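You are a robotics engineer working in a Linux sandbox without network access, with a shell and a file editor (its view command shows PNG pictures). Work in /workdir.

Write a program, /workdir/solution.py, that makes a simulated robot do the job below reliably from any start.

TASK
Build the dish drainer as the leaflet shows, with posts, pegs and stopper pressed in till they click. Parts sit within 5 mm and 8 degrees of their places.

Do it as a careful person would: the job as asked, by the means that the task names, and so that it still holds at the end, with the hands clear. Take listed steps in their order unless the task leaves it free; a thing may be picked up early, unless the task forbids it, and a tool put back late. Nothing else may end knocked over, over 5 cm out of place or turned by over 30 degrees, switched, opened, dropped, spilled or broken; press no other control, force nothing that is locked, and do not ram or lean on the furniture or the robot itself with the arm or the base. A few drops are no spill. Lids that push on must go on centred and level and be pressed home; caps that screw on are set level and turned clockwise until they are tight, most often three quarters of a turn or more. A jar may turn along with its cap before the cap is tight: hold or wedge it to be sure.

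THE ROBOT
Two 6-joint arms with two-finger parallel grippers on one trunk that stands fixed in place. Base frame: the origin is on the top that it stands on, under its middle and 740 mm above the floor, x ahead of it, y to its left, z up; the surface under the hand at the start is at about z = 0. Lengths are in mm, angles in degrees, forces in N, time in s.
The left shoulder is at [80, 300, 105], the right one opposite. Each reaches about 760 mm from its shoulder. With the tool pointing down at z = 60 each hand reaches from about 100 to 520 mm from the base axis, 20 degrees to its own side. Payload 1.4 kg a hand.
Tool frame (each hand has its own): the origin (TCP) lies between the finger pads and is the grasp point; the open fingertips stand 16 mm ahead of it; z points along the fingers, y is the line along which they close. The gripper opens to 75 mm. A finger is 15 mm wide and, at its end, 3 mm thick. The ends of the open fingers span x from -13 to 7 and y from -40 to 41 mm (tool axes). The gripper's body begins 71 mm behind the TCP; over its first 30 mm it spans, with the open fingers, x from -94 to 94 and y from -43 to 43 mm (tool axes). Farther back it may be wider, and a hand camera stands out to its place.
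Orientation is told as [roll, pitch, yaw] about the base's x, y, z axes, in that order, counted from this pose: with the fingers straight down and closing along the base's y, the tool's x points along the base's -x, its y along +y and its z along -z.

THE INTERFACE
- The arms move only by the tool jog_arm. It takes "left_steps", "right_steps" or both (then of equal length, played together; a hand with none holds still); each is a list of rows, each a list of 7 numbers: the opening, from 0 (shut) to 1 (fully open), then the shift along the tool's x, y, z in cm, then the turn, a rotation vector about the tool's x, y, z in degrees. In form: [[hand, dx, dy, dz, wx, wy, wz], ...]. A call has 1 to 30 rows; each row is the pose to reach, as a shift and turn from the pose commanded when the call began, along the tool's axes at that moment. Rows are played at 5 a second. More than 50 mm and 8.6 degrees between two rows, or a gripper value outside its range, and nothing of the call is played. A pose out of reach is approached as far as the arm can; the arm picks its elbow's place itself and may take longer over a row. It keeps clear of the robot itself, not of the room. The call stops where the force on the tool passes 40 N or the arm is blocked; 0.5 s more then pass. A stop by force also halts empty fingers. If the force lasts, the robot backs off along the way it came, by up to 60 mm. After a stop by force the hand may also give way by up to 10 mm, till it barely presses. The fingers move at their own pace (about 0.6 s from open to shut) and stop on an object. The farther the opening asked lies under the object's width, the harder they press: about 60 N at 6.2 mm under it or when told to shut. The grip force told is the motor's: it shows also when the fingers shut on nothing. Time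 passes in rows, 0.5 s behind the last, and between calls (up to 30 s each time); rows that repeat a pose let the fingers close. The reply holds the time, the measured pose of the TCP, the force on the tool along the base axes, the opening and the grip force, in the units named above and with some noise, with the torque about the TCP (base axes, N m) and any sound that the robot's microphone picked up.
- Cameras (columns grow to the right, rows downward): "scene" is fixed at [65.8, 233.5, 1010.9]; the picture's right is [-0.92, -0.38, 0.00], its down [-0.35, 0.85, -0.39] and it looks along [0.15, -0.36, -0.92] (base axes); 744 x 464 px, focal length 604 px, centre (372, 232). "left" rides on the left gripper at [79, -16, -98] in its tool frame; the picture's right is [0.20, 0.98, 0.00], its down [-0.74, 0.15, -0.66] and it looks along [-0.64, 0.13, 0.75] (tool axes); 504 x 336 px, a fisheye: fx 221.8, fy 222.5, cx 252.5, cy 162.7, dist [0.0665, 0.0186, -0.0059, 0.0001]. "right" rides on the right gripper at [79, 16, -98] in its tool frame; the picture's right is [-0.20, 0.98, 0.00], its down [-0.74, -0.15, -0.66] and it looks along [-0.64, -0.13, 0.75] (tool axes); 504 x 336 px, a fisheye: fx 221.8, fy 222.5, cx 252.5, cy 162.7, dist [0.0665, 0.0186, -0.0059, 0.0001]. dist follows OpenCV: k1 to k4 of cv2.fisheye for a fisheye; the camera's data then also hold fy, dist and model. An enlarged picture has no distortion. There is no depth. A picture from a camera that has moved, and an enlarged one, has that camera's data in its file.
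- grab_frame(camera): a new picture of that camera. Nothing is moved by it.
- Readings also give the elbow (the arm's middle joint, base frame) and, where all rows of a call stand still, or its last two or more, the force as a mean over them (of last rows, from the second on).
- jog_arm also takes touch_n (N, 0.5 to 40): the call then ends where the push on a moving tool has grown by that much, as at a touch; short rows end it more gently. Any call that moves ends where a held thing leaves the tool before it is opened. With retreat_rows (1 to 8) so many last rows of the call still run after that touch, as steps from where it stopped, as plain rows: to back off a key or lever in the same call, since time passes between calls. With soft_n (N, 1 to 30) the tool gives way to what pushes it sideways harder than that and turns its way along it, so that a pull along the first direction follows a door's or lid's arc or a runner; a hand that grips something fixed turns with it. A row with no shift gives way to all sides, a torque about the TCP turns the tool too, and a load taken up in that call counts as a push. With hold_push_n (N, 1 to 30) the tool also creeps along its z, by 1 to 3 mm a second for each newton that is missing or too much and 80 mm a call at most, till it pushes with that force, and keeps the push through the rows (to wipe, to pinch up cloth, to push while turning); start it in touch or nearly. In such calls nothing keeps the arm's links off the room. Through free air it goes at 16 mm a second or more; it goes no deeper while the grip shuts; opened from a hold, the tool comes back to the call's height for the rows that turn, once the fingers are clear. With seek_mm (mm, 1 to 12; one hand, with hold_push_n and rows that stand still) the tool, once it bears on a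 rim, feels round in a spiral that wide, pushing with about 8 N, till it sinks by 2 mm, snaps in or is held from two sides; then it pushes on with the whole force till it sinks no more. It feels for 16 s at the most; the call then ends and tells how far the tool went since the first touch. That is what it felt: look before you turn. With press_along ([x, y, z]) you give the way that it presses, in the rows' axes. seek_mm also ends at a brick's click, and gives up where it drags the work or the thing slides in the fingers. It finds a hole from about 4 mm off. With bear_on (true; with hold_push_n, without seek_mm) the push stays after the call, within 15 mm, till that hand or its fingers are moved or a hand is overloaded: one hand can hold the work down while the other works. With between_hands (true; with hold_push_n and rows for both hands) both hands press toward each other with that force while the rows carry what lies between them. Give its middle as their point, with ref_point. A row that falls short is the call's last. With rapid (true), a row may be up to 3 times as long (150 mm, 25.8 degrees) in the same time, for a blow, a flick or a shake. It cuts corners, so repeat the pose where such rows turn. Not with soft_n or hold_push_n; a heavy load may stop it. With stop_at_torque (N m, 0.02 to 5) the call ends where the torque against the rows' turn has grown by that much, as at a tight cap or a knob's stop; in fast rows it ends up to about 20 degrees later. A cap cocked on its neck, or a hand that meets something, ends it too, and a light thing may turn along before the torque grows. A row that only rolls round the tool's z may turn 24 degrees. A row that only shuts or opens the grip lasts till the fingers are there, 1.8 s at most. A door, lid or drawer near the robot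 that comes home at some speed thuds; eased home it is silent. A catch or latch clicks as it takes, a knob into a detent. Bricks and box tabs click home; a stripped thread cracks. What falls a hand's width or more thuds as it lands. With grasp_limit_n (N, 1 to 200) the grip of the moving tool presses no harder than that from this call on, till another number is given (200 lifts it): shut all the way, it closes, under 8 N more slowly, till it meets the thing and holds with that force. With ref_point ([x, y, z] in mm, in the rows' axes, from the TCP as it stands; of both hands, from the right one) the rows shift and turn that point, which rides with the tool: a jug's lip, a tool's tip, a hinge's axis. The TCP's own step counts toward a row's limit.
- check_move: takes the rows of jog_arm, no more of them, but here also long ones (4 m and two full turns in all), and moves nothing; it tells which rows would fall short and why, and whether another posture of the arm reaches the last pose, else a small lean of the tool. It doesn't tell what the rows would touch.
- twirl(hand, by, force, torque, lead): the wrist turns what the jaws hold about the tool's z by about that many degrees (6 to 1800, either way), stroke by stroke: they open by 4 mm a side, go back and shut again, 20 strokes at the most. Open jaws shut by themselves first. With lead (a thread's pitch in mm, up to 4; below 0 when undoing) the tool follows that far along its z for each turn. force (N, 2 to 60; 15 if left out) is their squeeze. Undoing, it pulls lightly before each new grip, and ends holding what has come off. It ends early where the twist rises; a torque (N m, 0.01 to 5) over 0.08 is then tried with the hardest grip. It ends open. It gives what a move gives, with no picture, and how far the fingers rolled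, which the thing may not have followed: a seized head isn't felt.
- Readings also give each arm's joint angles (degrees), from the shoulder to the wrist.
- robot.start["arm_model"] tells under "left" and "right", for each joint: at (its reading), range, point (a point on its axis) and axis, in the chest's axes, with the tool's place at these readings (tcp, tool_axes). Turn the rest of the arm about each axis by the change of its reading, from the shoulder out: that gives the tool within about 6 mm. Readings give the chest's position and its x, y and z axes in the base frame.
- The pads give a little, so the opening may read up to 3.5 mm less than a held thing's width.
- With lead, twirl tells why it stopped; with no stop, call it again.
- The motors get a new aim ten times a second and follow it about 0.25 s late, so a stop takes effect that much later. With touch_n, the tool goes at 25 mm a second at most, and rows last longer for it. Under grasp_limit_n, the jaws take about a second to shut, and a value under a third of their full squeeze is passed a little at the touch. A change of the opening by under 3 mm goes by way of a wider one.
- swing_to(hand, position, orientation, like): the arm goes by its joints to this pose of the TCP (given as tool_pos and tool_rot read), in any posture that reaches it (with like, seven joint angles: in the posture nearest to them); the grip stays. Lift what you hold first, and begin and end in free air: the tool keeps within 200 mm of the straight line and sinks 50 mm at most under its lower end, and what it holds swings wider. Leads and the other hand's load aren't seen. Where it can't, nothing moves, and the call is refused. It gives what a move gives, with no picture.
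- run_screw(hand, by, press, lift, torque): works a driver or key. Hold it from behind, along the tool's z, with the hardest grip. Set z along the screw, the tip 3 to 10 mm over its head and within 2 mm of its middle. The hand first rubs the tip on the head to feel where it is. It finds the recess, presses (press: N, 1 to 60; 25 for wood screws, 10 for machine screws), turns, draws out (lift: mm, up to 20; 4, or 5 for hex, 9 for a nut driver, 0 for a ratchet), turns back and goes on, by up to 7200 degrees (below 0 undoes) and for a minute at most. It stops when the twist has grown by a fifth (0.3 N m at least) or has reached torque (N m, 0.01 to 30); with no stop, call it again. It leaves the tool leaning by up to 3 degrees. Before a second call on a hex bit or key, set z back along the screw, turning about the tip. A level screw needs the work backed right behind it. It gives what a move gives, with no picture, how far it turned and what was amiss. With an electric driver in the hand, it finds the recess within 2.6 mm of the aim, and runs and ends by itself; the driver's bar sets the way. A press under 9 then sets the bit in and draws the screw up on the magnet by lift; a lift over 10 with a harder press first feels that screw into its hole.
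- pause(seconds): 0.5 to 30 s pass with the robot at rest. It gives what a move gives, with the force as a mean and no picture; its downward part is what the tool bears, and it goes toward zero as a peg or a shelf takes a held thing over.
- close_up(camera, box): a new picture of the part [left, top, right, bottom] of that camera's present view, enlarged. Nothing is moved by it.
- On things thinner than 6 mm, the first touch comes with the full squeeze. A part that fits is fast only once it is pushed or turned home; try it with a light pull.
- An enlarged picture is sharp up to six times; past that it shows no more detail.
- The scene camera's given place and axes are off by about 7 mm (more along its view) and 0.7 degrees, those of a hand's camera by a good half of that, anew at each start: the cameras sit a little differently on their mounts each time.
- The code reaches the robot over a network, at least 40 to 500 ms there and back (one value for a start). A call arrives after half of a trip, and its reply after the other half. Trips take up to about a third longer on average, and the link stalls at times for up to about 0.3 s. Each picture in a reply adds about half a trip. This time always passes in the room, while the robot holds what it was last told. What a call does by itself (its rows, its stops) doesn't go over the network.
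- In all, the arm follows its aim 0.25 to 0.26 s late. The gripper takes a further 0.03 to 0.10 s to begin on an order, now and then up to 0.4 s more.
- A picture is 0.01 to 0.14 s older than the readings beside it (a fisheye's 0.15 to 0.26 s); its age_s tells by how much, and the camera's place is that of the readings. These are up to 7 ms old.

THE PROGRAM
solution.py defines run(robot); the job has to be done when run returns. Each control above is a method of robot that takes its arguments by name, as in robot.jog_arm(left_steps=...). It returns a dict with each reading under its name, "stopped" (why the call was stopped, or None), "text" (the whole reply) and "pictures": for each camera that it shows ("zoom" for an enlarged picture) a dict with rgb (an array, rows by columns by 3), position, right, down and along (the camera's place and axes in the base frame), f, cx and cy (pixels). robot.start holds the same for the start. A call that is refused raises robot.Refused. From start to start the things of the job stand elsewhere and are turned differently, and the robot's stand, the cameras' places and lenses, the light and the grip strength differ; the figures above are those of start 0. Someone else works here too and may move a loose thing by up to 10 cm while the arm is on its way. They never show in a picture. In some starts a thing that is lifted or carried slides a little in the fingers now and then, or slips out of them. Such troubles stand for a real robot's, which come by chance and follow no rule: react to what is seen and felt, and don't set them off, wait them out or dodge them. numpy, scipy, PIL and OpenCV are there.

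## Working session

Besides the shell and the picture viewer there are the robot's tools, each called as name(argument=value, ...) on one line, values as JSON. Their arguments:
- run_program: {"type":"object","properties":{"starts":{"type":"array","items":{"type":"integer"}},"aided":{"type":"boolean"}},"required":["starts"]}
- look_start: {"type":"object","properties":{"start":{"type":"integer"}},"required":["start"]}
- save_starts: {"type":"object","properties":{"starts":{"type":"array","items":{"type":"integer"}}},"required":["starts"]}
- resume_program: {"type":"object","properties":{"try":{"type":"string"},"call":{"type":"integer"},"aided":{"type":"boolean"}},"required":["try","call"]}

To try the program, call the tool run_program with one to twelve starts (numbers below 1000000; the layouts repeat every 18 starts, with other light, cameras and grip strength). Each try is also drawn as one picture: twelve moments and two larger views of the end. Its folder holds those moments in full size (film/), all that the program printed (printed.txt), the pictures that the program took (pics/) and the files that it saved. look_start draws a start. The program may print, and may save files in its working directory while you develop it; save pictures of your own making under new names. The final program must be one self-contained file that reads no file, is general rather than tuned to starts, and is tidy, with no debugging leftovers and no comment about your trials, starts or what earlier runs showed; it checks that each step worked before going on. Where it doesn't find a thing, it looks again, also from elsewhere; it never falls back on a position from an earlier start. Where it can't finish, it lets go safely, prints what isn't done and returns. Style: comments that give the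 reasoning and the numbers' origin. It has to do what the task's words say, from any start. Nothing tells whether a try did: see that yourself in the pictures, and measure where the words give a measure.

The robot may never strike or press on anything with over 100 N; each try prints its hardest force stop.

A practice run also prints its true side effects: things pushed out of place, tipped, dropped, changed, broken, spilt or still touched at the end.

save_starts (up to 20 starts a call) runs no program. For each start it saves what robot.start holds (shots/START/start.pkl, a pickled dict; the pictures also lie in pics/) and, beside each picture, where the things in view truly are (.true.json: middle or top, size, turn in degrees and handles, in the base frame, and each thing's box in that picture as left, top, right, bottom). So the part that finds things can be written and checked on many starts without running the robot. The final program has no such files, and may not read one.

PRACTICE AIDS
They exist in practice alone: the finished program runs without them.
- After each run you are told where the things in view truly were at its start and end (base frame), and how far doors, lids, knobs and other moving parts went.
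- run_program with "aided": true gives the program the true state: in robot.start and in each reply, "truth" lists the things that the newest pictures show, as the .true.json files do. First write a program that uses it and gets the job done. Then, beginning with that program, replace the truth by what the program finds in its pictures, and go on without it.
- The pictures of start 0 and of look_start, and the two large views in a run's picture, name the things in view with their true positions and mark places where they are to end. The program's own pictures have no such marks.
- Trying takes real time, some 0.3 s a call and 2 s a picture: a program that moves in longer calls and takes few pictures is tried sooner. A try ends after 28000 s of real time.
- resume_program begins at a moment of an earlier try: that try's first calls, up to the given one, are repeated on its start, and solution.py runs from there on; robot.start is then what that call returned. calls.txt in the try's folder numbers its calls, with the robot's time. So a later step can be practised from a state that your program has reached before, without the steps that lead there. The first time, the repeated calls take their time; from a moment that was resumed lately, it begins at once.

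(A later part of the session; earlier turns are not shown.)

```bash
cd /workdir; cat src/f_find.py src/g_plan.py
```

```text
# ---------------------------------------------------------------- finding things
# A picture is laid flat onto the table, where a thing's footprint is sought by its colour. Each
# such guess then has to pass a fit of the thing's edges.

CELL = 3.0
GRID = np.stack(np.meshgrid(np.arange(-150, 750, CELL), np.arange(-900, 650, CELL), indexing='ij'), -1)
ON_TABLE = spread((40, 40, 0.2), (0.1, 0.1, 20))
FOOTPRINTS = {  # half length, half width, height of the face seen, step of the turns tried
    'tray': (160, 100, 12, 6), 'holder': (150, 18, 21, 4), 'rack': (106, 53, 25, 8),
    'long rail': (154, 9, 14, 2), 'short rail': (94, 9, 14, 3),
}
LEAST_SHARE = {'leaflet': 0.5, 'rack': 0.45, 'holder': 0.42, 'long rail': 0.75, 'short rail': 0.75}


def from_above(shot, image, z):
    """The image laid onto the level z; 0 where that level isn't seen, or only at a flat angle."""
    points = np.dstack([GRID, np.full(GRID.shape[:2], float(z))])
    steep = unit(points - shot.pose()[:3, 3])[..., 2] < -0.3
    return look_up(image.astype(np.float32), shot.pixels(points)) * (shot.shows(points) & steep)


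def unexplained(world, shot):
    """The pixels that neither the robot nor a known thing accounts for."""
    mask = shot.blocked.astype(np.uint8)
    back = inv(shot.pose())
    robot = Shape('black', [apply(T, block(h[0] + r, h[1] + r, -h[2] - r, h[2] + r))
                            for T, h, r in FEET['left'] + FEET['right'] + MAST[1:]] + [turned((52, 0), (52, 40))])
    shapes = [(t.shape, t.pose()) for t in world.known()] + [(SHAPES['jar'], flat(x, y)) for x, y, _ in world.jars]
    for shape, T in shapes + [(robot, np.eye(4))]:
        for _, _, uv in silhouettes(shot.view, shape, back @ T):
            cv2.fillPoly(mask, [uv], 1, shift=4)
            cv2.polylines(mask, [uv], True, 1, 3, shift=4)
    return mask == 0


def footprints(top, kind, most=3):
    """Where a rectangle of that kind's size fills with the score in `top` and its border doesn't."""
    hx, hy, _, step = FOOTPRINTS[kind]
    n = int((math.hypot(hx, hy) + 14) / CELL)
    cells = np.stack(np.meshgrid(*[np.arange(-n, n + 1) * CELL] * 2, indexing='ij'), -1)
    best, best_yaw = np.zeros(top.shape, np.float32), np.zeros(top.shape)
    for yaw in range(-90, 90, step):
        out = (np.abs(cells @ rz(yaw)[:2, :2]) - [hx, hy]).max(-1)
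        inner, border = soft(out, 1, -2), soft(out, 1, 4) * soft(out, 12, 9)
        score = cv2.filter2D(top, -1, (inner / inner.sum() - 0.6 * border / border.sum()).astype(np.float32),
                             borderType=cv2.BORDER_CONSTANT)
        best_yaw[score > best] = yaw
        best = np.maximum(best, score)
    found = []
    while len(found) < most and best.max() > 0.25:
        at = np.unravel_index(best.argmax(), best.shape)
        found.append(flat(*GRID[at], best_yaw[at]))
        best[(np.abs((GRID - GRID[at]) @ found[-1][:2, :2]) < [hx, hy + 9]).all(-1)] = 0
    return found


def patches(shot, score, z, least, most):
    """Middles, on the level z, of the patches whose area as seen (mm²) lies between the bounds."""
    count, _, stats, middles = cv2.connectedComponentsWithStats((score > 0.5).astype(np.uint8))
    found = []
    for k in 1 + np.argsort(-stats[1:, cv2.CC_STAT_AREA])[:60]:
        p = shot.on_level(middles[k], z)
        area = stats[k, cv2.CC_STAT_AREA] * (np.linalg.norm(p - shot.pose()[:3, 3]) / shot.view.f[0]) ** 2
        if least < area < most and -130 < p[0] < 720 and -900 < p[1] < 650:
            found.append(p)
    return found


def likely_poses(world, shot, kind):
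    """Where this picture suggests a thing of that kind, standing as it was laid out."""
    view, free = shot.view, unexplained(world, shot)
    if kind == 'leaflet':  # it stands behind the tray
        return [flat(world.tray.pose()[0, 3] + 135, world.tray.pose()[1, 3] + y) for y in (-120, -40, 40, 120)]
    if kind == 'cup':
        return [flat(p[0], p[1], yaw) for p in patches(shot, view.colour('pink') * free, 45, 900, 16000)[:2]
                for yaw in range(0, 180, 30)]
    if kind == 'stopper':
        left = min([jar[1] + 30 for jar in world.jars] + [600])  # beyond the jars lies another kit
        return [flat(p[0], p[1]) for p in patches(shot, view.colour('black') * free, 22, 170, 1000)
                if (world.wall or -900) + 5 < p[1] < left][:8]
    z = FOOTPRINTS[kind][2]
    if kind.endswith('rail'):  # the table may shine as brightly, so only brighter than its surroundings counts
        level = from_above(shot, view.img.min(-1), z)
        around = cv2.medianBlur(np.clip(level * 100, 0, 255).astype(np.uint8), 27) / 100
        top = soft(level / np.maximum(around, 0.4), 1.05, 1.3) * from_above(shot, view.colour('white') * free, z)
        return footprints(top.astype(np.float32), kind)
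    colours = {'tray': ['teal'], 'holder': ['wood', 'yellow', 'purple'], 'rack': ['wood']}[kind]
    top = from_above(shot, sum(view.colour(c) for c in colours) * free, z)
    if kind == 'rack':  # the hoops cut the wood into stripes
        top = cv2.morphologyEx(top, cv2.MORPH_CLOSE, np.ones((7, 7), np.uint8))
        return [T @ flat(x, 0) for T in footprints(top, kind, 1) for x in (0, -30, 30)]
    return [T @ flat(0, 0, turn) for T in footprints(top, kind, 2) for turn in (0, 180)]


def whole(world, shot, thing, T):
    """Whether enough of the thing is in sight at pose T to tell it from look-alikes."""
    if thing.kind.endswith('rail'):  # rails differ only in length: both holes must show, and white all between
        hole = FOOTPRINTS[thing.kind][0] - 11
        points = apply(T, [[(x, 0, RAIL) for x in (-hole, *np.linspace(10 - hole, hole - 10, 40), hole)]])
        level = look_up(shot.view.img.min(-1), shot.pixels(points))[0]
        return bool(shot.shows(points).all() and level[0] < 0.8 * level[1] and level[-1] < 0.8 * level[-2]
                    and (np.abs(np.diff(np.log(level[1:-1] + 0.05))) < 0.15).all())
    for part in world.standing_in(thing):  # a row of like parts also fits when it is off by one
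        S = inv(shot.pose()) @ T @ part.relative()
        fit = refine(shot.view, Body(part.shape), S, S, IN_HOLE, (), shot.blocked, (2, 2))
        if fit.share < 0.2:
            return False
    corners = np.vstack(thing.shape.pieces)
    return shot.shows(apply(T, corners)).mean() > {'leaflet': 0.2, 'tray': 0.45}.get(thing.kind, 0.7)


def search(world, shot, thing, poses=None):
    """Looks for a thing whose place isn't known. A likely one that is partly hidden is noted as a hint."""
    thing.local = None
    along, best = world.standing_in(thing), None
    doubt = spread((30, 50, 3), (0.7, 1, 2)) if thing.kind == 'leaflet' else spread((7, 7, 4), (0.7, 0.7, 6))
    for T in likely_poses(world, shot, thing.kind) if poses is None else poses:
        thing.put(None, T, ON_TABLE)
        fit = world.match(shot, thing, along=along, cov=doubt)
        there = shot.pose() @ fit.T
        taken = any(t is not thing and t.known and gap(t.pose(), there)[0] < 15 for t in world.all(thing.kind))
        likely = fit.share > LEAST_SHARE.get(thing.kind, 0.6) and fit.count >= 9 and not taken
        good = likely and whole(world, shot, thing, there)
        if fit.share > 0.4: log('  try', thing.kind, T[:2, 3], round(yaw_of(T)), '->', there[:3, 3], round(yaw_of(there)), round(fit.share, 2), fit.count, good)  # dbg
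        if likely and not good and fit.count * fit.share ** 2 > thing.hint[0]:
            thing.hint = fit.count * fit.share ** 2, there[:3, 3]
        if good and (best is None or fit.count * fit.share ** 2 > best.count * best.share ** 2):
            best = fit
            if fit.share > 0.85 and thing.kind not in ('cup', 'leaflet'):
                break
    thing.local = None
    if best is not None:
        there = shot.pose() @ best.T
        thing.put(None, flat(there[0, 3], there[1, 3], yaw_of(there)), ON_TABLE)
        if thing.kind != 'leaflet':  # only an obstacle, and not measured well enough to correct a camera
            world.accept(shot, thing, best)
    return thing.known


def find_jars(world, shot):
    """The neighbouring kit's jars, by their blue lids (50 across, 110 up)."""
    for p in patches(shot, shot.view.colour('blue') * ~shot.blocked, 105, 1300, 6000):
        if p[0] < 600 and unit(p - shot.pose()[:3, 3])[2] < -0.5:
            world.jars = [jar for jar in world.jars if np.linalg.norm(jar - p) > 50] + [p]


def find_wall(world, shot):
    """The table ends at a wall on the right, along x. The wall is yellower than the table."""
    img = shot.view.img
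    seen = from_above(shot, unexplained(world, shot) & (np.ptp(img, axis=-1) < 0.25 * img.max(-1)), 0) > 0.99
    warmth = from_above(shot, (img[..., 1] - img[..., 2]) / (img[..., 1] + 0.05), 0)
    rows = (GRID[:, 0, 0] > -60) & (GRID[:, 0, 0] < 600)
    both = (seen[:, :-6] & seen[:, 6:])[rows]
    step = (np.clip(warmth[:, :-6] - warmth[:, 6:], -0.05, 0.05)[rows] * both).sum(0) / (both.sum(0) + 30)
    y = GRID[0, 3:-3, 1]
    step[y > BASES['right'][1] - 110] = 0
    log('  wall', y[step.argmax()], step.max().round(3), both.sum(0)[step.argmax()])  # dbg
    if step.max() > 0.012:
        top = (np.abs(y - y[step.argmax()]) < 20) & (step > 0.7 * step.max())
        world.wall = float(y[top].mean())


# ---------------------------------------------------------------- planning

FAR = 40.0  # gaps wider than this don't matter


def solid_gaps(balls, solids):
    gaps = np.full(len(balls), FAR)
    for T, half, r in solids:
        d = np.abs((balls[:, :3] - T[:3, 3]) @ T[:3, :3]) - half
        gaps = np.minimum(gaps, np.linalg.norm(np.maximum(d, 0), axis=1) + np.minimum(d.max(1), 0) - r - balls[:, 3])
    return gaps


def placed(kind, T):
    return [(T @ S, half, r) for S, half, r in SOLIDS[kind]]


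class Room:
    """All that one arm has to keep clear of, as groups of solids."""

    def __init__(self, world, arm, but=(), also=(), other_arm=True):
        self.arm = arm
        things = [t for t in world.known() if t not in but and t.parent is not arm]
        other = next(a for a in world.arms.values() if a is not arm)
        groups = [placed(t.kind, t.pose()) for t in things] + [placed(kind, T) for kind, T in also]
        groups += [MAST, FEET[other.name]]
        if other_arm:
            balls = np.vstack(other.balls(other.true_angles(), other.opening))
            groups.append([slab(b[:3], [b[3] + 15] * 3, b[3] + 15) for b in balls[balls[:, 3] > 12]])
        else:  # wherever it is sent, its upper arm stands about here
            groups.append([rod(other.base + [0, 0, 100], other.base + [0, 0, 400], 125)])
        if world.jars:  # the jars, and beyond them the rest of that kit with its leaflet
            edge = min(jar[1] for jar in world.jars)
            groups += [placed('jar', flat(x, y)) for x, y, _ in world.jars]
            groups.append([slab((420, edge + 330, 0), (280, 300, 140)), slab((640, edge + 300, 0), (110, 300, 270))])
        if not world.leaflet.known:  # its foot is nowhere nearer than 480
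            groups += [placed('leaflet', flat(480, y)) for y in (-400, 0, 400)]
        groups.append([slab((0, (world.wall or -440) - 94, 0), (2000, 100, 2000))])
        groups.append([slab((780, 0, 0), (100, 2000, 2000))])  # the back wall, nowhere nearer than 680
        self.groups = groups
        self.bounds = []
        for solids in groups:
            reach = np.array([[T[:3, 3] + s * (np.abs(T[:3, :3]) @ half + r) for s in (-1, 1)] for T, half, r in solids])
            self.bounds.append((reach[:, 0].min(0) - FAR, reach[:, 1].max(0) + FAR))

    def gaps(self, q, opening, load=None):
        """For each posture: the gap to each group, to the arm's own foot and upper arm, and to the table."""
        hand, limbs = self.arm.balls(q, opening)
        frames = links(self.arm.base, q)
        if load is not None:
            hand = np.concatenate([hand, carried(frames[6], load)], 1)
        balls = np.concatenate([hand, limbs], 1).reshape(-1, 4)
        low, high = (balls[:, :3] - balls[:, 3:]).T, (balls[:, :3] + balls[:, 3:]).T
        columns = []
        for solids, (lo, hi) in zip(self.groups, self.bounds):
            near = np.flatnonzero((low[2] < hi[2]) & (high[0] > lo[0]) & (low[0] < hi[0]) & (high[1] > lo[1]) & (low[1] < hi[1]))
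            gaps = np.full(len(balls), FAR)
            if len(near):
                gaps[near] = solid_gaps(balls[near], solids)
            columns.append(gaps.reshape(len(q), -1).min(1))
        columns.append(solid_gaps(hand.reshape(-1, 4), FEET[self.arm.name]).reshape(len(q), -1).min(1))
        up = (hand[..., :3] - frames[1][:, None, :3, 3]) @ frames[1][:, :3, :3]
        up[..., 2] -= np.clip(up[..., 2], 0, UPPER)
        columns.append((np.linalg.norm(up, axis=-1) - hand[..., 3] - 42).min(1))
        columns.append((hand[..., 2] - hand[..., 3]).min(1))
        return np.minimum(np.stack(columns, 1), FAR)

    def leeway(self, q):
        return leeway(q - self.arm.belief.x[self.arm.own[:6]])

    def route(self, start, goal, opening, load=None):
        """Joint angles from start to goal with the gap at each; straight if that is free, else over via points."""
        ends = np.array([start, goal])
        end_gaps = self.gaps(ends, opening, load).min(1)
        if end_gaps[1] < -2:
            log('  route blocked', np.round(self.gaps(ends, opening, load)[1]))  # dbg
            return None
        end_points = links(self.arm.base, ends)[6][:, :3, 3]

        def leg(a, b, step):
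            q = np.linspace(a, b, int(sweep(self.arm.base, a, b) / step) + 2)
            gaps = self.gaps(q, opening, load).min(1)
            away = np.linalg.norm(links(self.arm.base, q)[6][:, None, :3, 3] - end_points, axis=-1)
            # Near an end that is itself tight, it is enough for the gap to grow.
            return q, gaps, (gaps - np.minimum((end_gaps + 0.12 * away).min(1) - 1.5, 22)).min()

        rng = np.random.default_rng(0)
        tries = [[]]
        for k in range(400):  # raising the shoulder or the elbow lifts the hand
            size = math.radians(3 + k / 8)
            lifts = [-size * rng.uniform([0, -0.3, -0.5, 0, 0, 0], [0, 1.3, 1.3, 0, 0, 0])
                     + size * rng.normal(size=6) * [0.2, 0, 0, 0.4, 0.3, 0.5] * (k % 2) for _ in range(2)]
            shares = rng.uniform(0, 0.3, 2) * (k % 3 == 0)
            vias = [start + shares[0] * (goal - start) + lifts[0], goal + shares[1] * (start - goal) + lifts[1]]
            tries.append([np.clip(v, JOINT_LOW + 0.1, JOINT_HIGH - 0.1) for v in vias])
        best = None
        for vias in tries:
            stops = [start, *vias, goal]
            worst = 0.0
            for a, b in zip(stops, stops[1:]):
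                worst = min(worst, leg(a, b, 14)[2])
                if best and worst <= best[0]:
                    break
            else:
                best = worst, stops
            if best[0] >= 0:
                break
        legs = [leg(a, b, 5)[:2] for a, b in zip(best[1], best[1][1:])]
        least = min(gaps.min() for _, gaps in legs)
        log('  route', len(legs), round(best[0], 1), round(least, 1), end_gaps)  # dbg
        return legs if least > min(end_gaps.min() - 1.5, 6) else None


def sweep(base, a, b):
    """About how far, in mm, the hand's parts travel from posture a to b."""
    T = links(base, np.linspace(a, b, 4))[6]
    shift = np.linalg.norm(np.diff(T[:, :3, 3], axis=0), axis=1).sum()
    return max(shift, 160 * np.abs(b - a).max())


class Grasp:
    """The tool's pose in the part's frame, the part's width there, and how much less it is liked."""

    def __init__(self, G, width, cost, spare=6.0):
        self.G, self.width, self.cost, self.opening = G, width, cost, min(width + 2 * spare, 75.0)

    def back_off(self, kind):
        """How far back along its axis the open hand is clear of the part by more than it may be off."""
        balls = finger_balls(self.opening)
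        balls = np.vstack([balls, balls * [1, 0, 1, 1]])
        return next((d for d in range(30, 90, 6)
                     if solid_gaps(carried(self.G @ pose((0, 0, -d)), balls), SOLIDS[kind]).min() > 10), 90)


def grasps(kind):
    found = []
    if kind in PLUGGED:
        for height in {'post': (44,), 'peg': (50, 68, 86), 'stopper': (33,)}[kind]:
            found += [Grasp(tool_pose((0, 0, height), 0, lean), 16, (abs(lean - 12) / 18) ** 2)
                      for lean in (-20, -10, 0, 10, 20, 28, 35, 42, 50)]
    elif kind == 'hoop':  # across the top bar, about which the hand may also roll
        for y, z, rolls in ((0, 77, (0, 15, -15, 30, -30, 42, -42)), (-30, 72, (0,)), (30, 72, (0,))):
            found += [Grasp(pose((0, y, z), ry(roll)) @ tool_pose((0, 0, 0), 90, lean), 10,
                            (abs(lean - 5) / 25) ** 2 + (roll / 25) ** 2 + abs(y) / 30, 4.5)
                      for roll in rolls for lean in (-30, -15, 0, 10, 20, 30, 40)]
    elif kind == 'cup':  # round the whole cup, or pinching one wall
        for yaw, half in ((0, 27), (90, 23)):
            for lean in (-30, -15, 0, 12, 24, 35, 45):
                cost = (abs(lean - 8) / 25) ** 2
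                found.append(Grasp(tool_pose((0, 0, 74), yaw, lean), 2 * half, cost))
                found += [Grasp(flat(0, 0, yaw) @ tool_pose((0, s * (half - 1.5), 80), 0, lean), 2.5, cost + 1.5, 7)
                          for s in (1, -1)]
    else:  # the camera sees about 80 mm along the rail, so the hole on its side should be that near
        hole = FOOTPRINTS[kind][0] - 11
        for x in np.arange(-hole + 28, hole - 27, 14):
            for lean in (-30, -15, 0, 12, 24, 35, 45):
                z = 3.5 + 16 * math.cos(math.radians(lean)) + 6 * abs(math.sin(math.radians(lean)))
                cost = (lean / 30) ** 2 + (x / 90) ** 2 + soft(x + hole, 70, 100) * 1.5
                found.append(Grasp(tool_pose((x, 0, z), 0, lean), 18, cost, 4.0))
    return found


def spins(kind):
    """The turns after which a part looks the same."""
    return np.array([flat(0, 0, a) for a in range(0, 360, 15 if kind in PLUGGED else 180)])


def crowding(gaps, want=10.0):
    """A cost for narrow gaps; the last column is the table, which fingertips may come close to."""
    gaps = gaps + np.eye(gaps.shape[1])[-1] * 8
    return np.where(gaps.min(1) < 0, np.inf, 6 * (np.maximum(1 - gaps / want, 0) ** 2).sum(1))


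def rate(world, arm, part, T, options, lift):
    """For each grasp: the cost of handling the part at pose T, and the best of its spins."""
    turns = spins(part.kind)
    room = Room(world, arm, [part], other_arm=False)
    costs = np.full((len(options), len(turns)), np.inf)
    own = placed(part.kind, T)
    for k, grasp in enumerate(options):
        at, back = T @ turns @ grasp.G, grasp.back_off(part.kind)
        steps = [at, at @ pose((0, 0, -back / 2)), at @ pose((0, 0, -back)), raised(at, lift / 2), raised(at, lift)]
        q = angles(arm.base, np.array(steps))
        room_left = room.leeway(q).min(0)
        ok = np.flatnonzero(room_left > 4)
        if not len(ok):
            continue
        cost = 3 * soft(room_left[ok], 18, 4) ** 2 + ((q[0, ok, 4:] / [0.8, 1.6]) ** 2).sum(1)
        keep = np.argsort(cost)[:12]
        ok, cost = ok[keep], cost[keep]
        empty = q[:3, ok].reshape(-1, 6)
        itself = solid_gaps(arm.balls(empty, grasp.opening)[0].reshape(-1, 4), own).reshape(3, len(ok), -1).min((0, 2))
        gaps = np.vstack([room.gaps(empty, grasp.opening), room.gaps(q[3:, ok].reshape(-1, 6), grasp.width)])
        costs[k, ok] = np.where(itself > 1, cost + crowding(gaps.reshape(5, len(ok), -1).min(0)), np.inf)
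    return costs.min(1), turns[costs.argmin(1)]


class Plan:
    """One arm takes a part with one grasp; `spin` turns the part's frame to the grasp's."""

    def __init__(self, cost, part, arm, grasp, spin):
        self.cost, self.part, self.arm, self.grasp, self.spin = cost, part, arm, grasp, spin


def lift_of(part):
    """How far a part has to rise to be clear of its hole."""
    return 12 + (DEPTH[part.kind] if isinstance(part.parent, Thing) else 10)


def plan_transfer(world, part, goal):
    """The cheapest plan over both arms and all grasps that can leave the part at `goal`, or None."""
    best = None
    for arm in world.arms.values():
        options = grasps(part.kind)
        taking, turns = rate(world, arm, part, part.pose(), options, lift_of(part))
        able = np.flatnonzero(np.isfinite(taking))
        if not len(able):
            continue
        putting, _ = rate(world, arm, part, goal, [options[k] for k in able], DEPTH[part.kind] + 12)
        total = taking[able] + putting + [options[k].cost for k in able]
        k = int(total.argmin())
        if np.isfinite(total[k]) and (best is None or total[k] < best.cost):
            best = Plan(float(total[k]), part, arm, options[able[k]], turns[able[k]])
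    return best


def vantage(world, arm, point, seed, distance):
    """A posture from which the hand's camera has the point in plain view, with its cost; or None."""
    rng = np.random.default_rng(seed)
    n = 3000
    slant, far = np.radians(rng.uniform(0, 50, n)), distance * rng.uniform(0.75, 1.3, n)
    looks = Rotation.from_euler('ZYZ', np.c_[rng.uniform(0, 2 * np.pi, n), np.pi - slant,
                                             rng.uniform(0, 2 * np.pi, n)]).as_matrix()
    C = np.tile(np.eye(4), (n, 1, 1))
    C[:, :3, 3] = point - looks[:, :, 2] * far[:, None]
    C[:, :3, :3] = looks @ rx(-19)  # the clear part of the picture lies 19 degrees above its middle
    T = C @ inv(arm.camera.local)
    q = angles(arm.base, T)
    room = Room(world, arm, other_arm=False)
    cost = ((slant / 0.45) ** 2 + ((far / distance - 1) / 0.25) ** 2 + ((q[:, 4:] / [0.7, 2.0]) ** 2).sum(1)
            + 0.4 * np.abs(q - arm.q).max(1) + 4 * soft(-arm.side * T[:, 1, 3], 0, 150) + rng.uniform(0, 0.5, n))
    # At 150 mm the fingers pass over all that may stand unseen on the table.
    ok = np.flatnonzero((room.leeway(q) > 6) & (T[:, 2, 3] > 150) & (T[:, 0, 3] < 480))
    ok = ok[np.argsort(cost[ok])[:60]]
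    if len(ok):
        ok = ok[room.gaps(q[ok], 75).min(1) > 35]
    return (float(cost[ok[0]]), q[ok[0]]) if len(ok) else None


def arm_gap(a, qa, b, qb):
    """The least gap between arm a in each of its postures and arm b in any of its own."""
    A, B = (np.concatenate(arm.balls(q, 75), 1) for arm, q in ((a, qa), (b, qb)))
    A, B = A[:, A[0, :, 3] > 12], B[:, B[0, :, 3] > 12].reshape(-1, 4)
    return np.array([(np.linalg.norm(x[:, None, :3] - B[:, :3], axis=-1) - x[:, None, 3] - B[:, 3]).min() for x in A])


def parking(world, arm, heading=None, other=None, postures=None):
    """A high, drawn-in posture near that heading which leaves the other arm room for its postures."""
    q = np.radians([[h, shoulder, elbow, 92, 0, 0] for h in range(-90, 91, 10) for shoulder, elbow in ((-24, 106), (-10, 90))])
    want = 0.5 * (arm.q[0] + 0.3 * arm.side) if heading is None else math.radians(heading)
    cost = np.abs(q[:, 0] - want) + 10 * soft(Room(world, arm, other_arm=False).gaps(q, 75).min(1), 35, 0) ** 2
    if other:
        cost += 10 * soft(arm_gap(arm, q, other, postures), 120, 0) ** 2
    return q[cost.argmin()]
```

```bash
cd /workdir; cat src/h_hand.py src/i_job.py; cat build.sh tmp/m3.py tmp/harness.py tmp/pre.py tmp/sheet.py
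```

```text
# ---------------------------------------------------------------- moving a hand

class Trouble(Exception):
    """A step didn't work; the text says why."""


class Hand:
    """Drives one arm to true poses, making up for its errors and for the friction in its joints."""

    def __init__(self, robot, world, name):
        self.robot, self.world, self.name, self.arm = robot, world, name, world.arms[name]
        self.command = self.arm.read   # rows count from the commanded pose, so it is kept track of
        self.grip = 75.0
        # A joint comes to rest short of its command by bias + way * band; both are learnt on the way.
        self.way, self.bias = np.zeros(6), np.zeros(6)
        self.band = np.radians([0.12, 0.2, 0.25, 0.4, 0.38, 0.65])
        self.reply = None

    def call(self, control, **args):
        self.reply = getattr(self.robot, control)(**args)
        self.world.absorb(self.reply)
        return self.reply

    def reading(self, name):
        return self.reply[self.name + '_' + name]

    def play(self, poses, **options):
        """Plays commanded poses as rows; returns why the robot stopped, or None."""
        for k in range(0, len(poses), 30):
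            steps = [inv(self.command) @ T for T in poses[k:k + 30]]
            rows = [[self.grip / 75, *(D[:3, 3] / 10), *np.degrees(rotvec(D))] for D in steps]
            reply = self.call('jog_arm', **{self.name + '_steps': np.array(rows).tolist()}, **options)
            self.command = self.command @ steps[-1]
            if reply['stopped']:
                log('  STOP', reply['stopped'])  # dbg
                self.command = self.arm.read
                return reply['stopped']
            if 'out of reach' in reply['text']:  # such a row ends the call, somewhere short of its pose
                log('  SHORT', brief(reply['text']))  # dbg
                self.anchor()
                return 'out of reach'
        return None

    def anchor(self):
        """After a contact the commanded pose is unknown; a swing on the spot sets it anew."""
        T = self.arm.read
        try:
            self.call('swing_to', hand=self.name, position=T[:3, 3].tolist(),
                      orientation=Rotation.from_matrix(T[:3, :3] @ DOWN).as_euler('xyz', degrees=True).tolist())
        except self.robot.Refused as why:
            log('  swing refused', why)  # dbg
        self.command = T

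    def follow(self, path, rest=6, **options):
        """Goes through true postures, one a row, and comes to rest at the last."""
        arm, poses, goals = self.arm, [], []
        last, moved = arm.true_angles(), np.zeros(6, bool)
        for q in path:
            going = np.abs(q - last) > math.radians(0.03)
            self.way, last, moved = np.where(going, np.sign(q - last), self.way), np.where(going, q, last), moved | going
            goals.append(arm.reading_for(q, self.way))
            aim = goals[-1] + self.bias + self.way * self.band
            T = links(arm.base, aim)[6]
            before = poses[-1] if poses else self.command
            shift, turn = gap(before, T)
            n = int(max(shift / 45, turn / 8)) + 1  # a row may be 50 mm and 8.6 degrees
            poses += [blend(before, T, (k + 1) / n) for k in range(n)]
        if len(goals) > 2:
            arm.pass_through(goals[len(goals) // 2])
            arm.pass_through(goals[-2] - self.way * math.radians(0.2) * moved)
        stopped = self.play(poses + poses[-1:] * rest, **options)
        if not stopped and rest >= 4:
            surprise = np.clip(goals[-1] - arm.q, -0.01, 0.01) * moved
            self.bias += 0.45 * surprise
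            self.band = np.clip(self.band + 0.25 * self.way * surprise, 0.0005, 0.025)
            log('   lag', np.degrees(goals[-1] - arm.q), self.way * moved, 'band', np.degrees(self.band), 'bias', np.degrees(self.bias))  # dbg
        return stopped

    def line(self, *stops, step=8.0, rest=5, **options):
        """Moves the tool in straight lines through true poses."""
        poses = [self.arm.pose()]
        for T in stops:
            now = poses[-1]
            shift, turn = gap(now, T)
            n = int(max(shift, 3 * turn) / step) + 1
            poses += [blend(now, T, (k + 1) / n) for k in range(n)]
        path = angles(self.arm.base, np.array(poses[1:]))
        if leeway(self.arm.reading_for(path)).min() < -3:
            raise Trouble('out of reach')
        return self.follow(path, rest, **options)

    def load(self):
        part = self.arm.held
        return None if part is None else carried(part.relative(), part_balls(part.kind))

    def travel(self, goal, rest=6):
        """Moves to the true posture `goal` round all that is in the way, more slowly where it is tight."""
        arm = self.arm
        legs = Room(self.world, arm).route(arm.true_angles(), goal, max(self.grip, arm.opening), self.load())
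        if legs is None:
            raise Trouble('no free way for the %s arm' % self.name)
        path = []
        for q, gaps in legs:
            T = links(arm.base, q)[6]
            pace = np.clip(0.9 * np.array([gaps[max(k - 6, 0):k + 8].min() for k in range(len(q))]), 10, 36)
            rows = [max(d / v, a / 7, 60 * np.abs(b).max() / 8)
                    for (d, a), v, b in zip(map(gap, T, T[1:]), pace, np.diff(q, axis=0))]
            clock = np.r_[0, np.cumsum(rows)]
            ticks = np.linspace(0, clock[-1], int(clock[-1]) + 2)[1:]
            path += list(np.stack([np.interp(ticks, clock, q[:, j]) for j in range(6)], 1))
            path += path[-1:] * (2 if gaps[-1] < FAR else 0)  # the arm trails its command and would cut the corner
        stopped = self.follow(path, rest)
        if stopped:
            raise Trouble(stopped)

    def push(self, force, rows=8, **options):
        """Presses straight down with that force; tells whether a click was heard."""
        down = self.command[:3, :3].T @ [0, 0, -1]
        self.play([self.command] * rows, hold_push_n=force, press_along=down.tolist(), **options)
        self.way = np.sign(np.linalg.solve(joint_rates(self.arm.base, self.arm.q, self.arm.read[:3, 3]), -np.eye(6)[2]))
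        return 'snap' in self.reply['text'] or 'click' in self.reply['text']

    def fingers(self, opening, rows=4, **options):
        self.grip = opening
        return self.play([self.command] * rows, **options)


# ---------------------------------------------------------------- the job

class Job:
    def __init__(self, robot):
        self.robot, self.world = robot, World(robot.start)
        self.hands = {name: Hand(robot, self.world, name) for name in BASES}

    # ---- looking

    def look(self, camera):
        pic = self.robot.grab_frame(camera=camera)['pictures'][camera]
        arm = self.world.arms.get(camera)
        if arm:  # the arm may have crept on since its last reading
            arm.absorb(View.placed(pic) @ inv(arm.camera.local))
        shot = Shot(self.world, camera, pic)
        keep(self, shot, pic)  # dbg
        return shot

    def zoom(self, shot, points, least=70):
        """A close-up round these points of a picture just taken."""
        uv = shot.pixels(points)
        half = np.maximum(np.ptp(uv, axis=0) / 2 + 8, least / 2)
        middle = (uv.max(0) + uv.min(0)) / 2
        box = np.clip(np.r_[middle - half, middle + half], 0, [shot.view.w, shot.view.h] * 2)
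        pic = self.robot.close_up(camera=shot.name, box=[int(v) for v in box])['pictures']['zoom']
        close = Shot(self.world, shot.name, pic, shot)
        keep(self, close, pic)  # dbg
        return close

    def observe(self, shot, thing, least=0.5, wider=None, along=()):
        """Corrects the belief by the thing's edges; `wider` is how far it may have strayed meanwhile."""
        world = self.world
        fit = world.match(shot, thing, along=along)
        if wider is not None and fit.share < 0.8:
            other = world.match(shot, thing, wider, along)
            if other.share > max(fit.share + 0.12, least) and other.count > fit.count:
                thing.loosen(wider)
                fit = other
        before = inv(shot.pose()) @ thing.pose()  # dbg
        good = fit.share > least and fit.count >= 12
        if good:
            world.accept(shot, thing, fit)
        log('  see', shot.name, thing.kind, round(fit.share, 2), fit.count, twist(before, fit.T) * [1, 1, 1, 57, 57, 57], thing.pose()[:3, 3], good)  # dbg
        return fit if good else None

    def in_sight(self, shot, thing):
        return shot.shows(apply(thing.pose(), np.vstack(thing.shape.pieces))).mean()

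    def take_stock(self, shot):
        """Corrects the known things by this picture, and looks for the others in it."""
        world = self.world
        for thing in world.loose():
            if thing.known and thing is not world.leaflet and self.in_sight(shot, thing) > 0.4:
                self.observe(shot, thing, along=world.standing_in(thing))
        find_jars(world, shot)
        failed = set()
        for thing in world.loose():
            # The leaflet is found by the tray, and its pictures could pass for the smaller parts.
            needs = {'leaflet': world.tray, 'stopper': world.leaflet, 'short rail': world.leaflet}.get(thing.kind)
            if not thing.known and (needs is None or needs.known) and thing.kind not in failed:
                if not search(world, shot, thing):
                    failed.add(thing.kind)
        show(self, shot)  # dbg

    def missing(self):
        return [t.kind for t in self.world.loose() if not t.known]

    def other(self, hand):
        return next(h for h in self.hands.values() if h is not hand)

    def go(self, hand, q):
        """Travels to a posture, with the other arm out of the way."""
        arm, other = hand.arm, self.other(hand)
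        way = np.linspace(arm.true_angles(), q, 5)
        if arm_gap(other.arm, other.arm.true_angles()[None], arm, way)[0] < 70:
            other.travel(parking(self.world, other.arm, None, arm, way), rest=0)
        hand.travel(q)

    def view(self, point, seed=0, distance=380.0):
        """A picture of that point from whichever free hand gets the better view; None if neither gets there."""
        options = [(vantage(self.world, hand.arm, point, seed, distance), hand)
                   for hand in self.hands.values() if hand.arm.held is None]
        for _, q, hand in sorted([(*found, hand) for found, hand in options if found], key=lambda option: option[0]):
            try:
                self.go(hand, q)
                return self.look(hand.name)
            except Trouble as why:
                log(' view failed', why)  # dbg
        return None

    def look_round(self, scene, near=None):
        """Takes stock in a scene picture, then looks from above where least was seen till nothing is missing."""
        world = self.world
        x, y = GRID[..., 0], GRID[..., 1]
        doubt = np.ones(x.shape) if near is None else 0.02 + np.exp(-((GRID - near[:2]) ** 2).sum(-1) / 150 ** 2)
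        shot = scene
        for turn in range(14):
            if shot:
                self.take_stock(shot)
                close = 1.0 if shot is scene else np.linalg.norm(GRID - shot.pose()[:2, 3], axis=-1) < 330
                doubt *= 1 - 0.9 * close * from_above(shot, unexplained(world, shot), 10)
            if not self.missing():
                return
            left = min([jar[1] for jar in world.jars] + [380])
            free = (x > -40) & (x < 560) & (y > (world.wall or -700) + 10) & (y < left)
            cells = np.c_[GRID[free], np.full(free.sum(), 10.0), np.zeros(free.sum())]
            solids = FEET['left'] + FEET['right'] + MAST + [s for t in world.known() for s in placed(t.kind, t.pose())]
            free[free] = solid_gaps(cells, solids) > 5
            blurred = cv2.GaussianBlur(doubt * free, (0, 0), 40 / CELL)
            at = np.r_[GRID[np.unravel_index((blurred * free).argmax(), x.shape)], 10]
            hinted = max((t for t in world.loose() if not t.known), key=lambda t: t.hint[0])
            if hinted.hint[1] is not None and turn % 3 != 2:
                at, hinted.hint = hinted.hint[1], (0.0, None)
            log(' look at', at, self.missing())  # dbg
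            doubt *= 1 - 0.6 * (np.linalg.norm(GRID - at[:2], axis=-1) < 70)
            shot = self.view(at, turn)
        raise Trouble('not found: ' + ', '.join(self.missing()))

    def survey(self):
        world = self.world
        for name in BASES:
            world.calibrate(Shot(world, name, self.robot.start['pictures'][name]))
        scene = Shot(world, 'scene', self.robot.start['pictures']['scene'])
        find_wall(world, scene)
        for hand in self.hands.values():  # up and back, before anything is known of what stands round the hands
            arm = hand.arm
            hand.line(raised(arm.pose(), 25), pose(arm.base) @ tool_pose((280, 0, 220), 0, 22), step=25, rest=0)
            hand.anchor()
        for headings in ((40, 70), (-10, -50)):  # the arms step aside, twice, for the scene camera
            for hand, heading in zip(self.hands.values(), headings):
                hand.travel(parking(world, hand.arm, heading), rest=0)
            scene = self.look('scene').fill_from(scene)
            find_wall(world, scene)
        self.look_round(scene)
        # The right hand does most of the work: its errors are learnt on the tray before it goes down.
        shot = self.view(world.tray.pose()[:3, 3] - [30, 0, 0])
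        if shot:
            self.take_stock(shot)

    # ---- handling one part

    def sight(self, hand, part):
        """Measures a part that stands in front of the hand, and what it stands in."""
        shot = self.look(hand.name)
        if isinstance(part.parent, Thing):
            part.parent.loosen(NUDGED)
            self.observe(shot, part.parent, 0.45, STRAYED, self.world.standing_in(part.parent))
        else:
            part.loosen(NUDGED)
        fit = self.observe(shot, part, 0.45, None if isinstance(part.parent, Thing) else STRAYED)
        show(self, shot)  # dbg
        if fit is None:
            raise Trouble('the %s is not where it was' % part.kind)

    def take(self, plan):
        part, grasp, arm = plan.part, plan.grasp, plan.arm
        hand, back = self.hands[arm.name], grasp.back_off(part.kind)

        def at(short=0.0):
            return part.pose() @ plan.spin @ grasp.G @ pose((0, 0, -short))

        hand.grip = grasp.opening
        self.go(hand, angles(arm.base, at(back)))
        for _ in range(3):
            self.sight(hand, part)
            log(' pre', twist(arm.pose(), at(back)) * [1, 1, 1, 57, 57, 57])  # dbg
            shift, turn = gap(arm.pose(), at(back))
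            if shift < 5 and turn < 2.5:
                break
            hand.line(at(back))
        hand.line(at(back - 6), at())
        for _ in range(2):
            off = twist(arm.pose(), at())
            log(' at', off * [1, 1, 1, 57, 57, 57], hand.reading('ft_force'))  # dbg
            if np.abs(off[:3] / [2.0, 1.2, 1.8]).max() < 1:
                break
            hand.line(at())
        lift = lift_of(part)
        hand.fingers(0.0)
        log(' shut', hand.reading('grip_width'), hand.reading('grasp_force'), twist(arm.pose(), at()) * [1, 1, 1, 57, 57, 57])  # dbg
        held = inv(arm.pose()) @ part.pose() @ plan.spin
        held[1, 3] = inv(grasp.G)[1, 3]  # the fingers centre what they grip
        part.put(arm, held, spread((1.2, 0.5, 1.2), (1.2, 2.5, 1.2), inv(held)))
        arm.held, hand.grasp = part, grasp
        hand.line(raised(arm.pose(), lift), rest=0)

    def set_in(self, hand, parent, seat):
        arm, part = hand.arm, hand.arm.held
        kind, depth = part.kind, DEPTH[part.kind]
        early = EARLY.get(kind, 0.0)
        grasp = Grasp(inv(part.relative()), hand.grasp.width, 0.0)
        grasp.opening = hand.grasp.opening
        costs, turns = rate(self.world, arm, part, raised(parent.pose() @ seat, early), [grasp], depth + 12)
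        log(' put cost', costs)  # dbg
        seat = seat @ turns[0]

        def at(height):
            return raised(parent.pose() @ seat, height) @ inv(part.relative())

        def misses():
            """For each of the part's feet or holes: where it is, seen from its seat."""
            return apply(inv(parent.pose() @ seat) @ part.pose(), TIPS[kind]) - TIPS[kind]

        self.go(hand, angles(arm.base, at(depth + 14)))
        part.loosen(spread((0.5, 0.3, 0.5), (0.3, 1.0, 0.3), grasp.G))
        parent.loosen(NUDGED)
        for turn in range(5):
            shot = self.look(hand.name)
            self.observe(shot, part, 0.45, spread((4, 1, 4), (2, 8, 2), grasp.G))
            self.observe(shot, parent, 0.4, STRAYED)
            show(self, shot)  # dbg
            log(' tips', misses().tolist().__class__ and np.round(misses(), 1).tolist())  # dbg
            if turn and np.linalg.norm(misses()[:, :2], axis=1).max() < 1.1:
                break
            hand.line(*([at(depth + 12)] if turn else []), at(depth + 4), step=5)
        if early:
            hand.line(at(early), step=5)
        else:
            hand.line(at(depth - 3), step=4, rest=0)
            click = hand.push(20 if kind in PLUGGED else 6, seek_mm=3)
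        log(' in', np.round(misses(), 1).tolist(), hand.reading('ft_force'))  # dbg
        shot = self.look(hand.name); show(self, shot)  # dbg
        hand.fingers(grasp.opening)
        part.put(parent, seat, IN_HOLE)
        arm.held = None
        hand.anchor()
        hand.line(arm.pose() @ pose((0, 0, -grasp.back_off(kind))))
        shot = self.look(hand.name)
        parent.loosen(NUDGED)
        self.observe(shot, parent, 0.4, STRAYED)
        self.observe(shot, part, 0.4, spread(4, 4))
        show(self, shot)  # dbg
        log(' seated', twist(seat, part.relative()) * [1, 1, 1, 57, 57, 57])  # dbg

    def mount(self, kind, seat):
        world = self.world
        parts = [p for p in world.all(kind) if p.parent is not world.tray]
        if parts[0].parent is not None:  # the nearest of a row hides none of the others' room
            parts = parts[:1]
        plans = [plan_transfer(world, p, raised(world.tray.pose() @ seat, EARLY.get(kind, 0.0))) for p in parts]
        plan = min(filter(None, plans), key=lambda p: p.cost, default=None)
        if plan is None:
            raise Trouble('no way to take the ' + kind)
        log('PLAN', kind, plan.arm.name, round(plan.cost, 1), plan.grasp.G[:3, 3], plan.grasp.G[:3, 2], plan.part.pose()[:3, 3])  # dbg
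        self.take(plan)
        self.set_in(self.hands[plan.arm.name], world.tray, seat)


NUDGED = spread((1.5, 1.5, 0.1), (0.05, 0.05, 0.5))
STRAYED = spread((7, 7, 2), (0.5, 0.5, 4))
EARLY = {'long rail': 1.0, 'short rail': 4.5}
TIPS = {kind: np.zeros((1, 3)) for kind in PLUGGED}
TIPS.update({'hoop': np.array([[0, LEG, 0], [0, -LEG, 0]]), 'cup': np.array([[20, 24, 0], [-20, -24, 0]]),
             'long rail': np.array([[143, 0, 0], [-143, 0, 0]]), 'short rail': np.array([[83, 0, 0], [-83, 0, 0]])})
#!/bin/bash
# build.sh MAIN : development build with the harness and an experiment's main()
cd /workdir; cat src/*.py tmp/harness.py "$1" > solution.py; python3 -m pyflakes solution.py 2>/dev/null | head; python3 -c "import ast;ast.parse(open('solution.py').read())"
def main(robot):
    job=Job(robot); job.survey(); mark(job,'surveyed')
    for t in job.world.loose(): log(t.kind,t.pose()[:3,3],yaw_of(t.pose()))
    for k,(kind,seat) in enumerate(SEATS):
        job.mount(kind,seat); mark(job,'done %d %s'%(k,kind))


# ---- development harness (not in the final program)
import pickle, sys, types, os, time, io
np.set_printoptions(precision=2, suppress=True, linewidth=220)
_mod = types.ModuleType('sol'); sys.modules['sol'] = _mod
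for _k, _v in list(globals().items()):
    if isinstance(_v, type) and _v.__module__ == __name__: _v.__module__ = 'sol'; setattr(_mod, _k, _v)
LOG = []; N = dict(calls=0, shots=0, t0=time.time(), f=None)
def log(*a):
    if N['f'] is None: N['f'] = open('log.txt', 'w')
    print('[%d %.0f]' % (N['calls'], time.time() - N['t0']), *a, file=N['f'], flush=True)
class P(pickle.Pickler):
    def persistent_id(self, o):
        if isinstance(o, Spy): return 'robot'
        if isinstance(o, Shape):
            for k, v in SHAPES.items():
                if v is o: return k
class U(pickle.Unpickler):
    robot = None
    def persistent_load(self, k): return U.robot if k == 'robot' else SHAPES[k]
def dump(o, path):
    with open(path, 'wb') as f: P(f).dump(o)
def undump(path): return U(open(path, 'rb')).load()
class Spy:
    def __init__(s, robot): s.r = robot; s.start = robot.start; s.Refused = robot.Refused; s.rec = []
    def __getattr__(s, k):
        f = getattr(s.r, k)
        def g(**a):
            N['calls'] += 1; t = time.time(); r = f(**a)
            s.rec.append((N['calls'], k, a, {x: y for x, y in r.items() if x != 'pictures'}, time.time() - t))
            if k == 'jog_arm' and (len(a) > 1 or r['stopped']): log('  text', {x: y for x, y in a.items() if 'steps' not in x}, '|', brief(r['text']))
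            return r
        return g
def brief(text):
    return ' / '.join(l for l in text.split('\n') if not l.startswith(('left_', 'right_', 'chest', 't:', 'left joints', 'right joints')))[:600]
def keep(job, shot, pic):
    N['shots'] += 1; shot.no = N['calls']; os.makedirs('st', exist_ok=True)
    if KEEP: dump((job.world, shot.name, pic, shot.view.gain, shot.aim), 'st/shot%04d.pkl' % N['calls'])
def show(job, shot):
    if KEEP: cv2.imwrite('st/fit%04d.jpg' % shot.no, draw(job.world, shot, 2)[..., ::-1])
def mark(job, name):
    os.makedirs('st', exist_ok=True); log('MARK', name); dump(job, 'st/job%04d.pkl' % N['calls'])
def overlay(view,body,T,others=(),blocked=None,s=2,img=None,col=None):
    X,tan,kind=edge_points(view,body,T,others,blocked)
    if img is None: img=cv2.resize(view.rgb,None,fx=s,fy=s,interpolation=cv2.INTER_CUBIC)
    if len(X)==0: return img
    uv,n=edge_pixels(view,T,X,tan); off,p=find_edges(view,uv,n,kind,2)
    for a,o,pp in zip(uv,off,p):
        c=col or ((0,255,0) if abs(o)<0.9 and pp>0.03 else (255,0,0))
        cv2.circle(img,tuple(np.round(((a+0.5)*s-0.5)*16).astype(int)),12,c,-1,cv2.LINE_AA,4)
    return img
def draw(world,shot,s=1):
    im=cv2.resize(np.ascontiguousarray(shot.view.rgb),None,fx=s,fy=s,interpolation=cv2.INTER_CUBIC); back=inv(shot.pose())
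    for t in world.known():
        T=back@t.pose()
        if T[2,3]>10: overlay(shot.view,Body(t.shape),T,world.hiding(shot,T,extent(t.shape),[t]),shot.blocked,s,im)
    for j in world.jars:
        cv2.polylines(im,[(shot.pixels(ring(28,j[2],at=j[:2]))*s).astype(np.int32)],True,(255,255,0))
    if world.wall: cv2.polylines(im,[(shot.pixels(np.linspace([-100,world.wall,0],[650,world.wall,0],20))*s).astype(np.int32)],False,(255,255,0))
    return im
KEEP = True
def run(robot):
    spy = Spy(robot); U.robot = spy
    try: main(spy)
    except Exception:
        import traceback; log(traceback.format_exc()); print(traceback.format_exc()[-600:])
    finally: pickle.dump(spy.rec, open('rec.pkl', 'wb'))
import glob
exec(''.join(open(f).read() for f in sorted(glob.glob('/workdir/src/*.py')))+open('/workdir/tmp/dev.py').read())
def truth(i):
    seen={}
    for c in ['scene','left','right']:
        for t in json.load(open(f'/workdir/shots/{i}/pics/000_{c}.true.json'))['things']: seen[(t['name'],tuple(t['centre']))]=t
    return list(seen.values())
def start(i): return pickle.load(open(f'/workdir/shots/{i}/start.pkl','rb'))
import types
_mod = types.ModuleType('sol'); sys.modules['sol'] = _mod
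for _k, _v in list(globals().items()):
    if isinstance(_v, type) and _v.__module__ == __name__: _v.__module__ = 'sol'; setattr(_mod, _k, _v)
class U(pickle.Unpickler):
    def persistent_load(self, k): return None if k == 'robot' else SHAPES[k]
def undump(path): return U(open(path, 'rb')).load()
def shot_of(run,no):
    d=glob.glob('/workdir/runs/%s*'%run)[0]
    w,name,pic,gain,aim=undump(d+'/st/shot%04d.pkl'%no)
    s=Shot(w,name,pic); 
    if np.abs(aim-np.eye(4)).max()>1e-9:
        fake=types.SimpleNamespace(view=types.SimpleNamespace(gain=gain,given=s.view.given@inv(aim))); s=Shot(w,name,pic,fake)
    s.no=no
    return w,s
def keep(*a): pass
def show(*a): pass
def mark(*a): pass
def brief(t): return t
import cv2,glob,numpy as np,sys
# sheet.py RUN [cols] [first] [last] [width]
run=glob.glob('/workdir/runs/%s*'%sys.argv[1])[0]; a=[int(v) for v in sys.argv[2:]]+[3,0,99999,660][len(sys.argv)-2:]
fs=[f for f in sorted(glob.glob(run+'/st/fit*.jpg')) if a[1]<=int(f[-8:-4])<=a[2]]
W=a[3];H=W*2//3;ims=[]
for f in fs:
    i=cv2.imread(f); s=min(W/i.shape[1],H/i.shape[0]); i=cv2.resize(i,None,fx=s,fy=s,interpolation=cv2.INTER_AREA)
    o=np.zeros((H,W,3),np.uint8); o[:i.shape[0],:i.shape[1]]=i[:H,:W]; cv2.putText(o,f[-8:-4],(4,18),0,0.6,(0,255,255),2); ims.append(o)
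while len(ims)%a[0]: ims.append(ims[0]*0)
cv2.imwrite('/workdir/tmp/a.png',np.vstack([np.hstack(ims[i:i+a[0]]) for i in range(0,len(ims),a[0])]))
print(len(fs))
```

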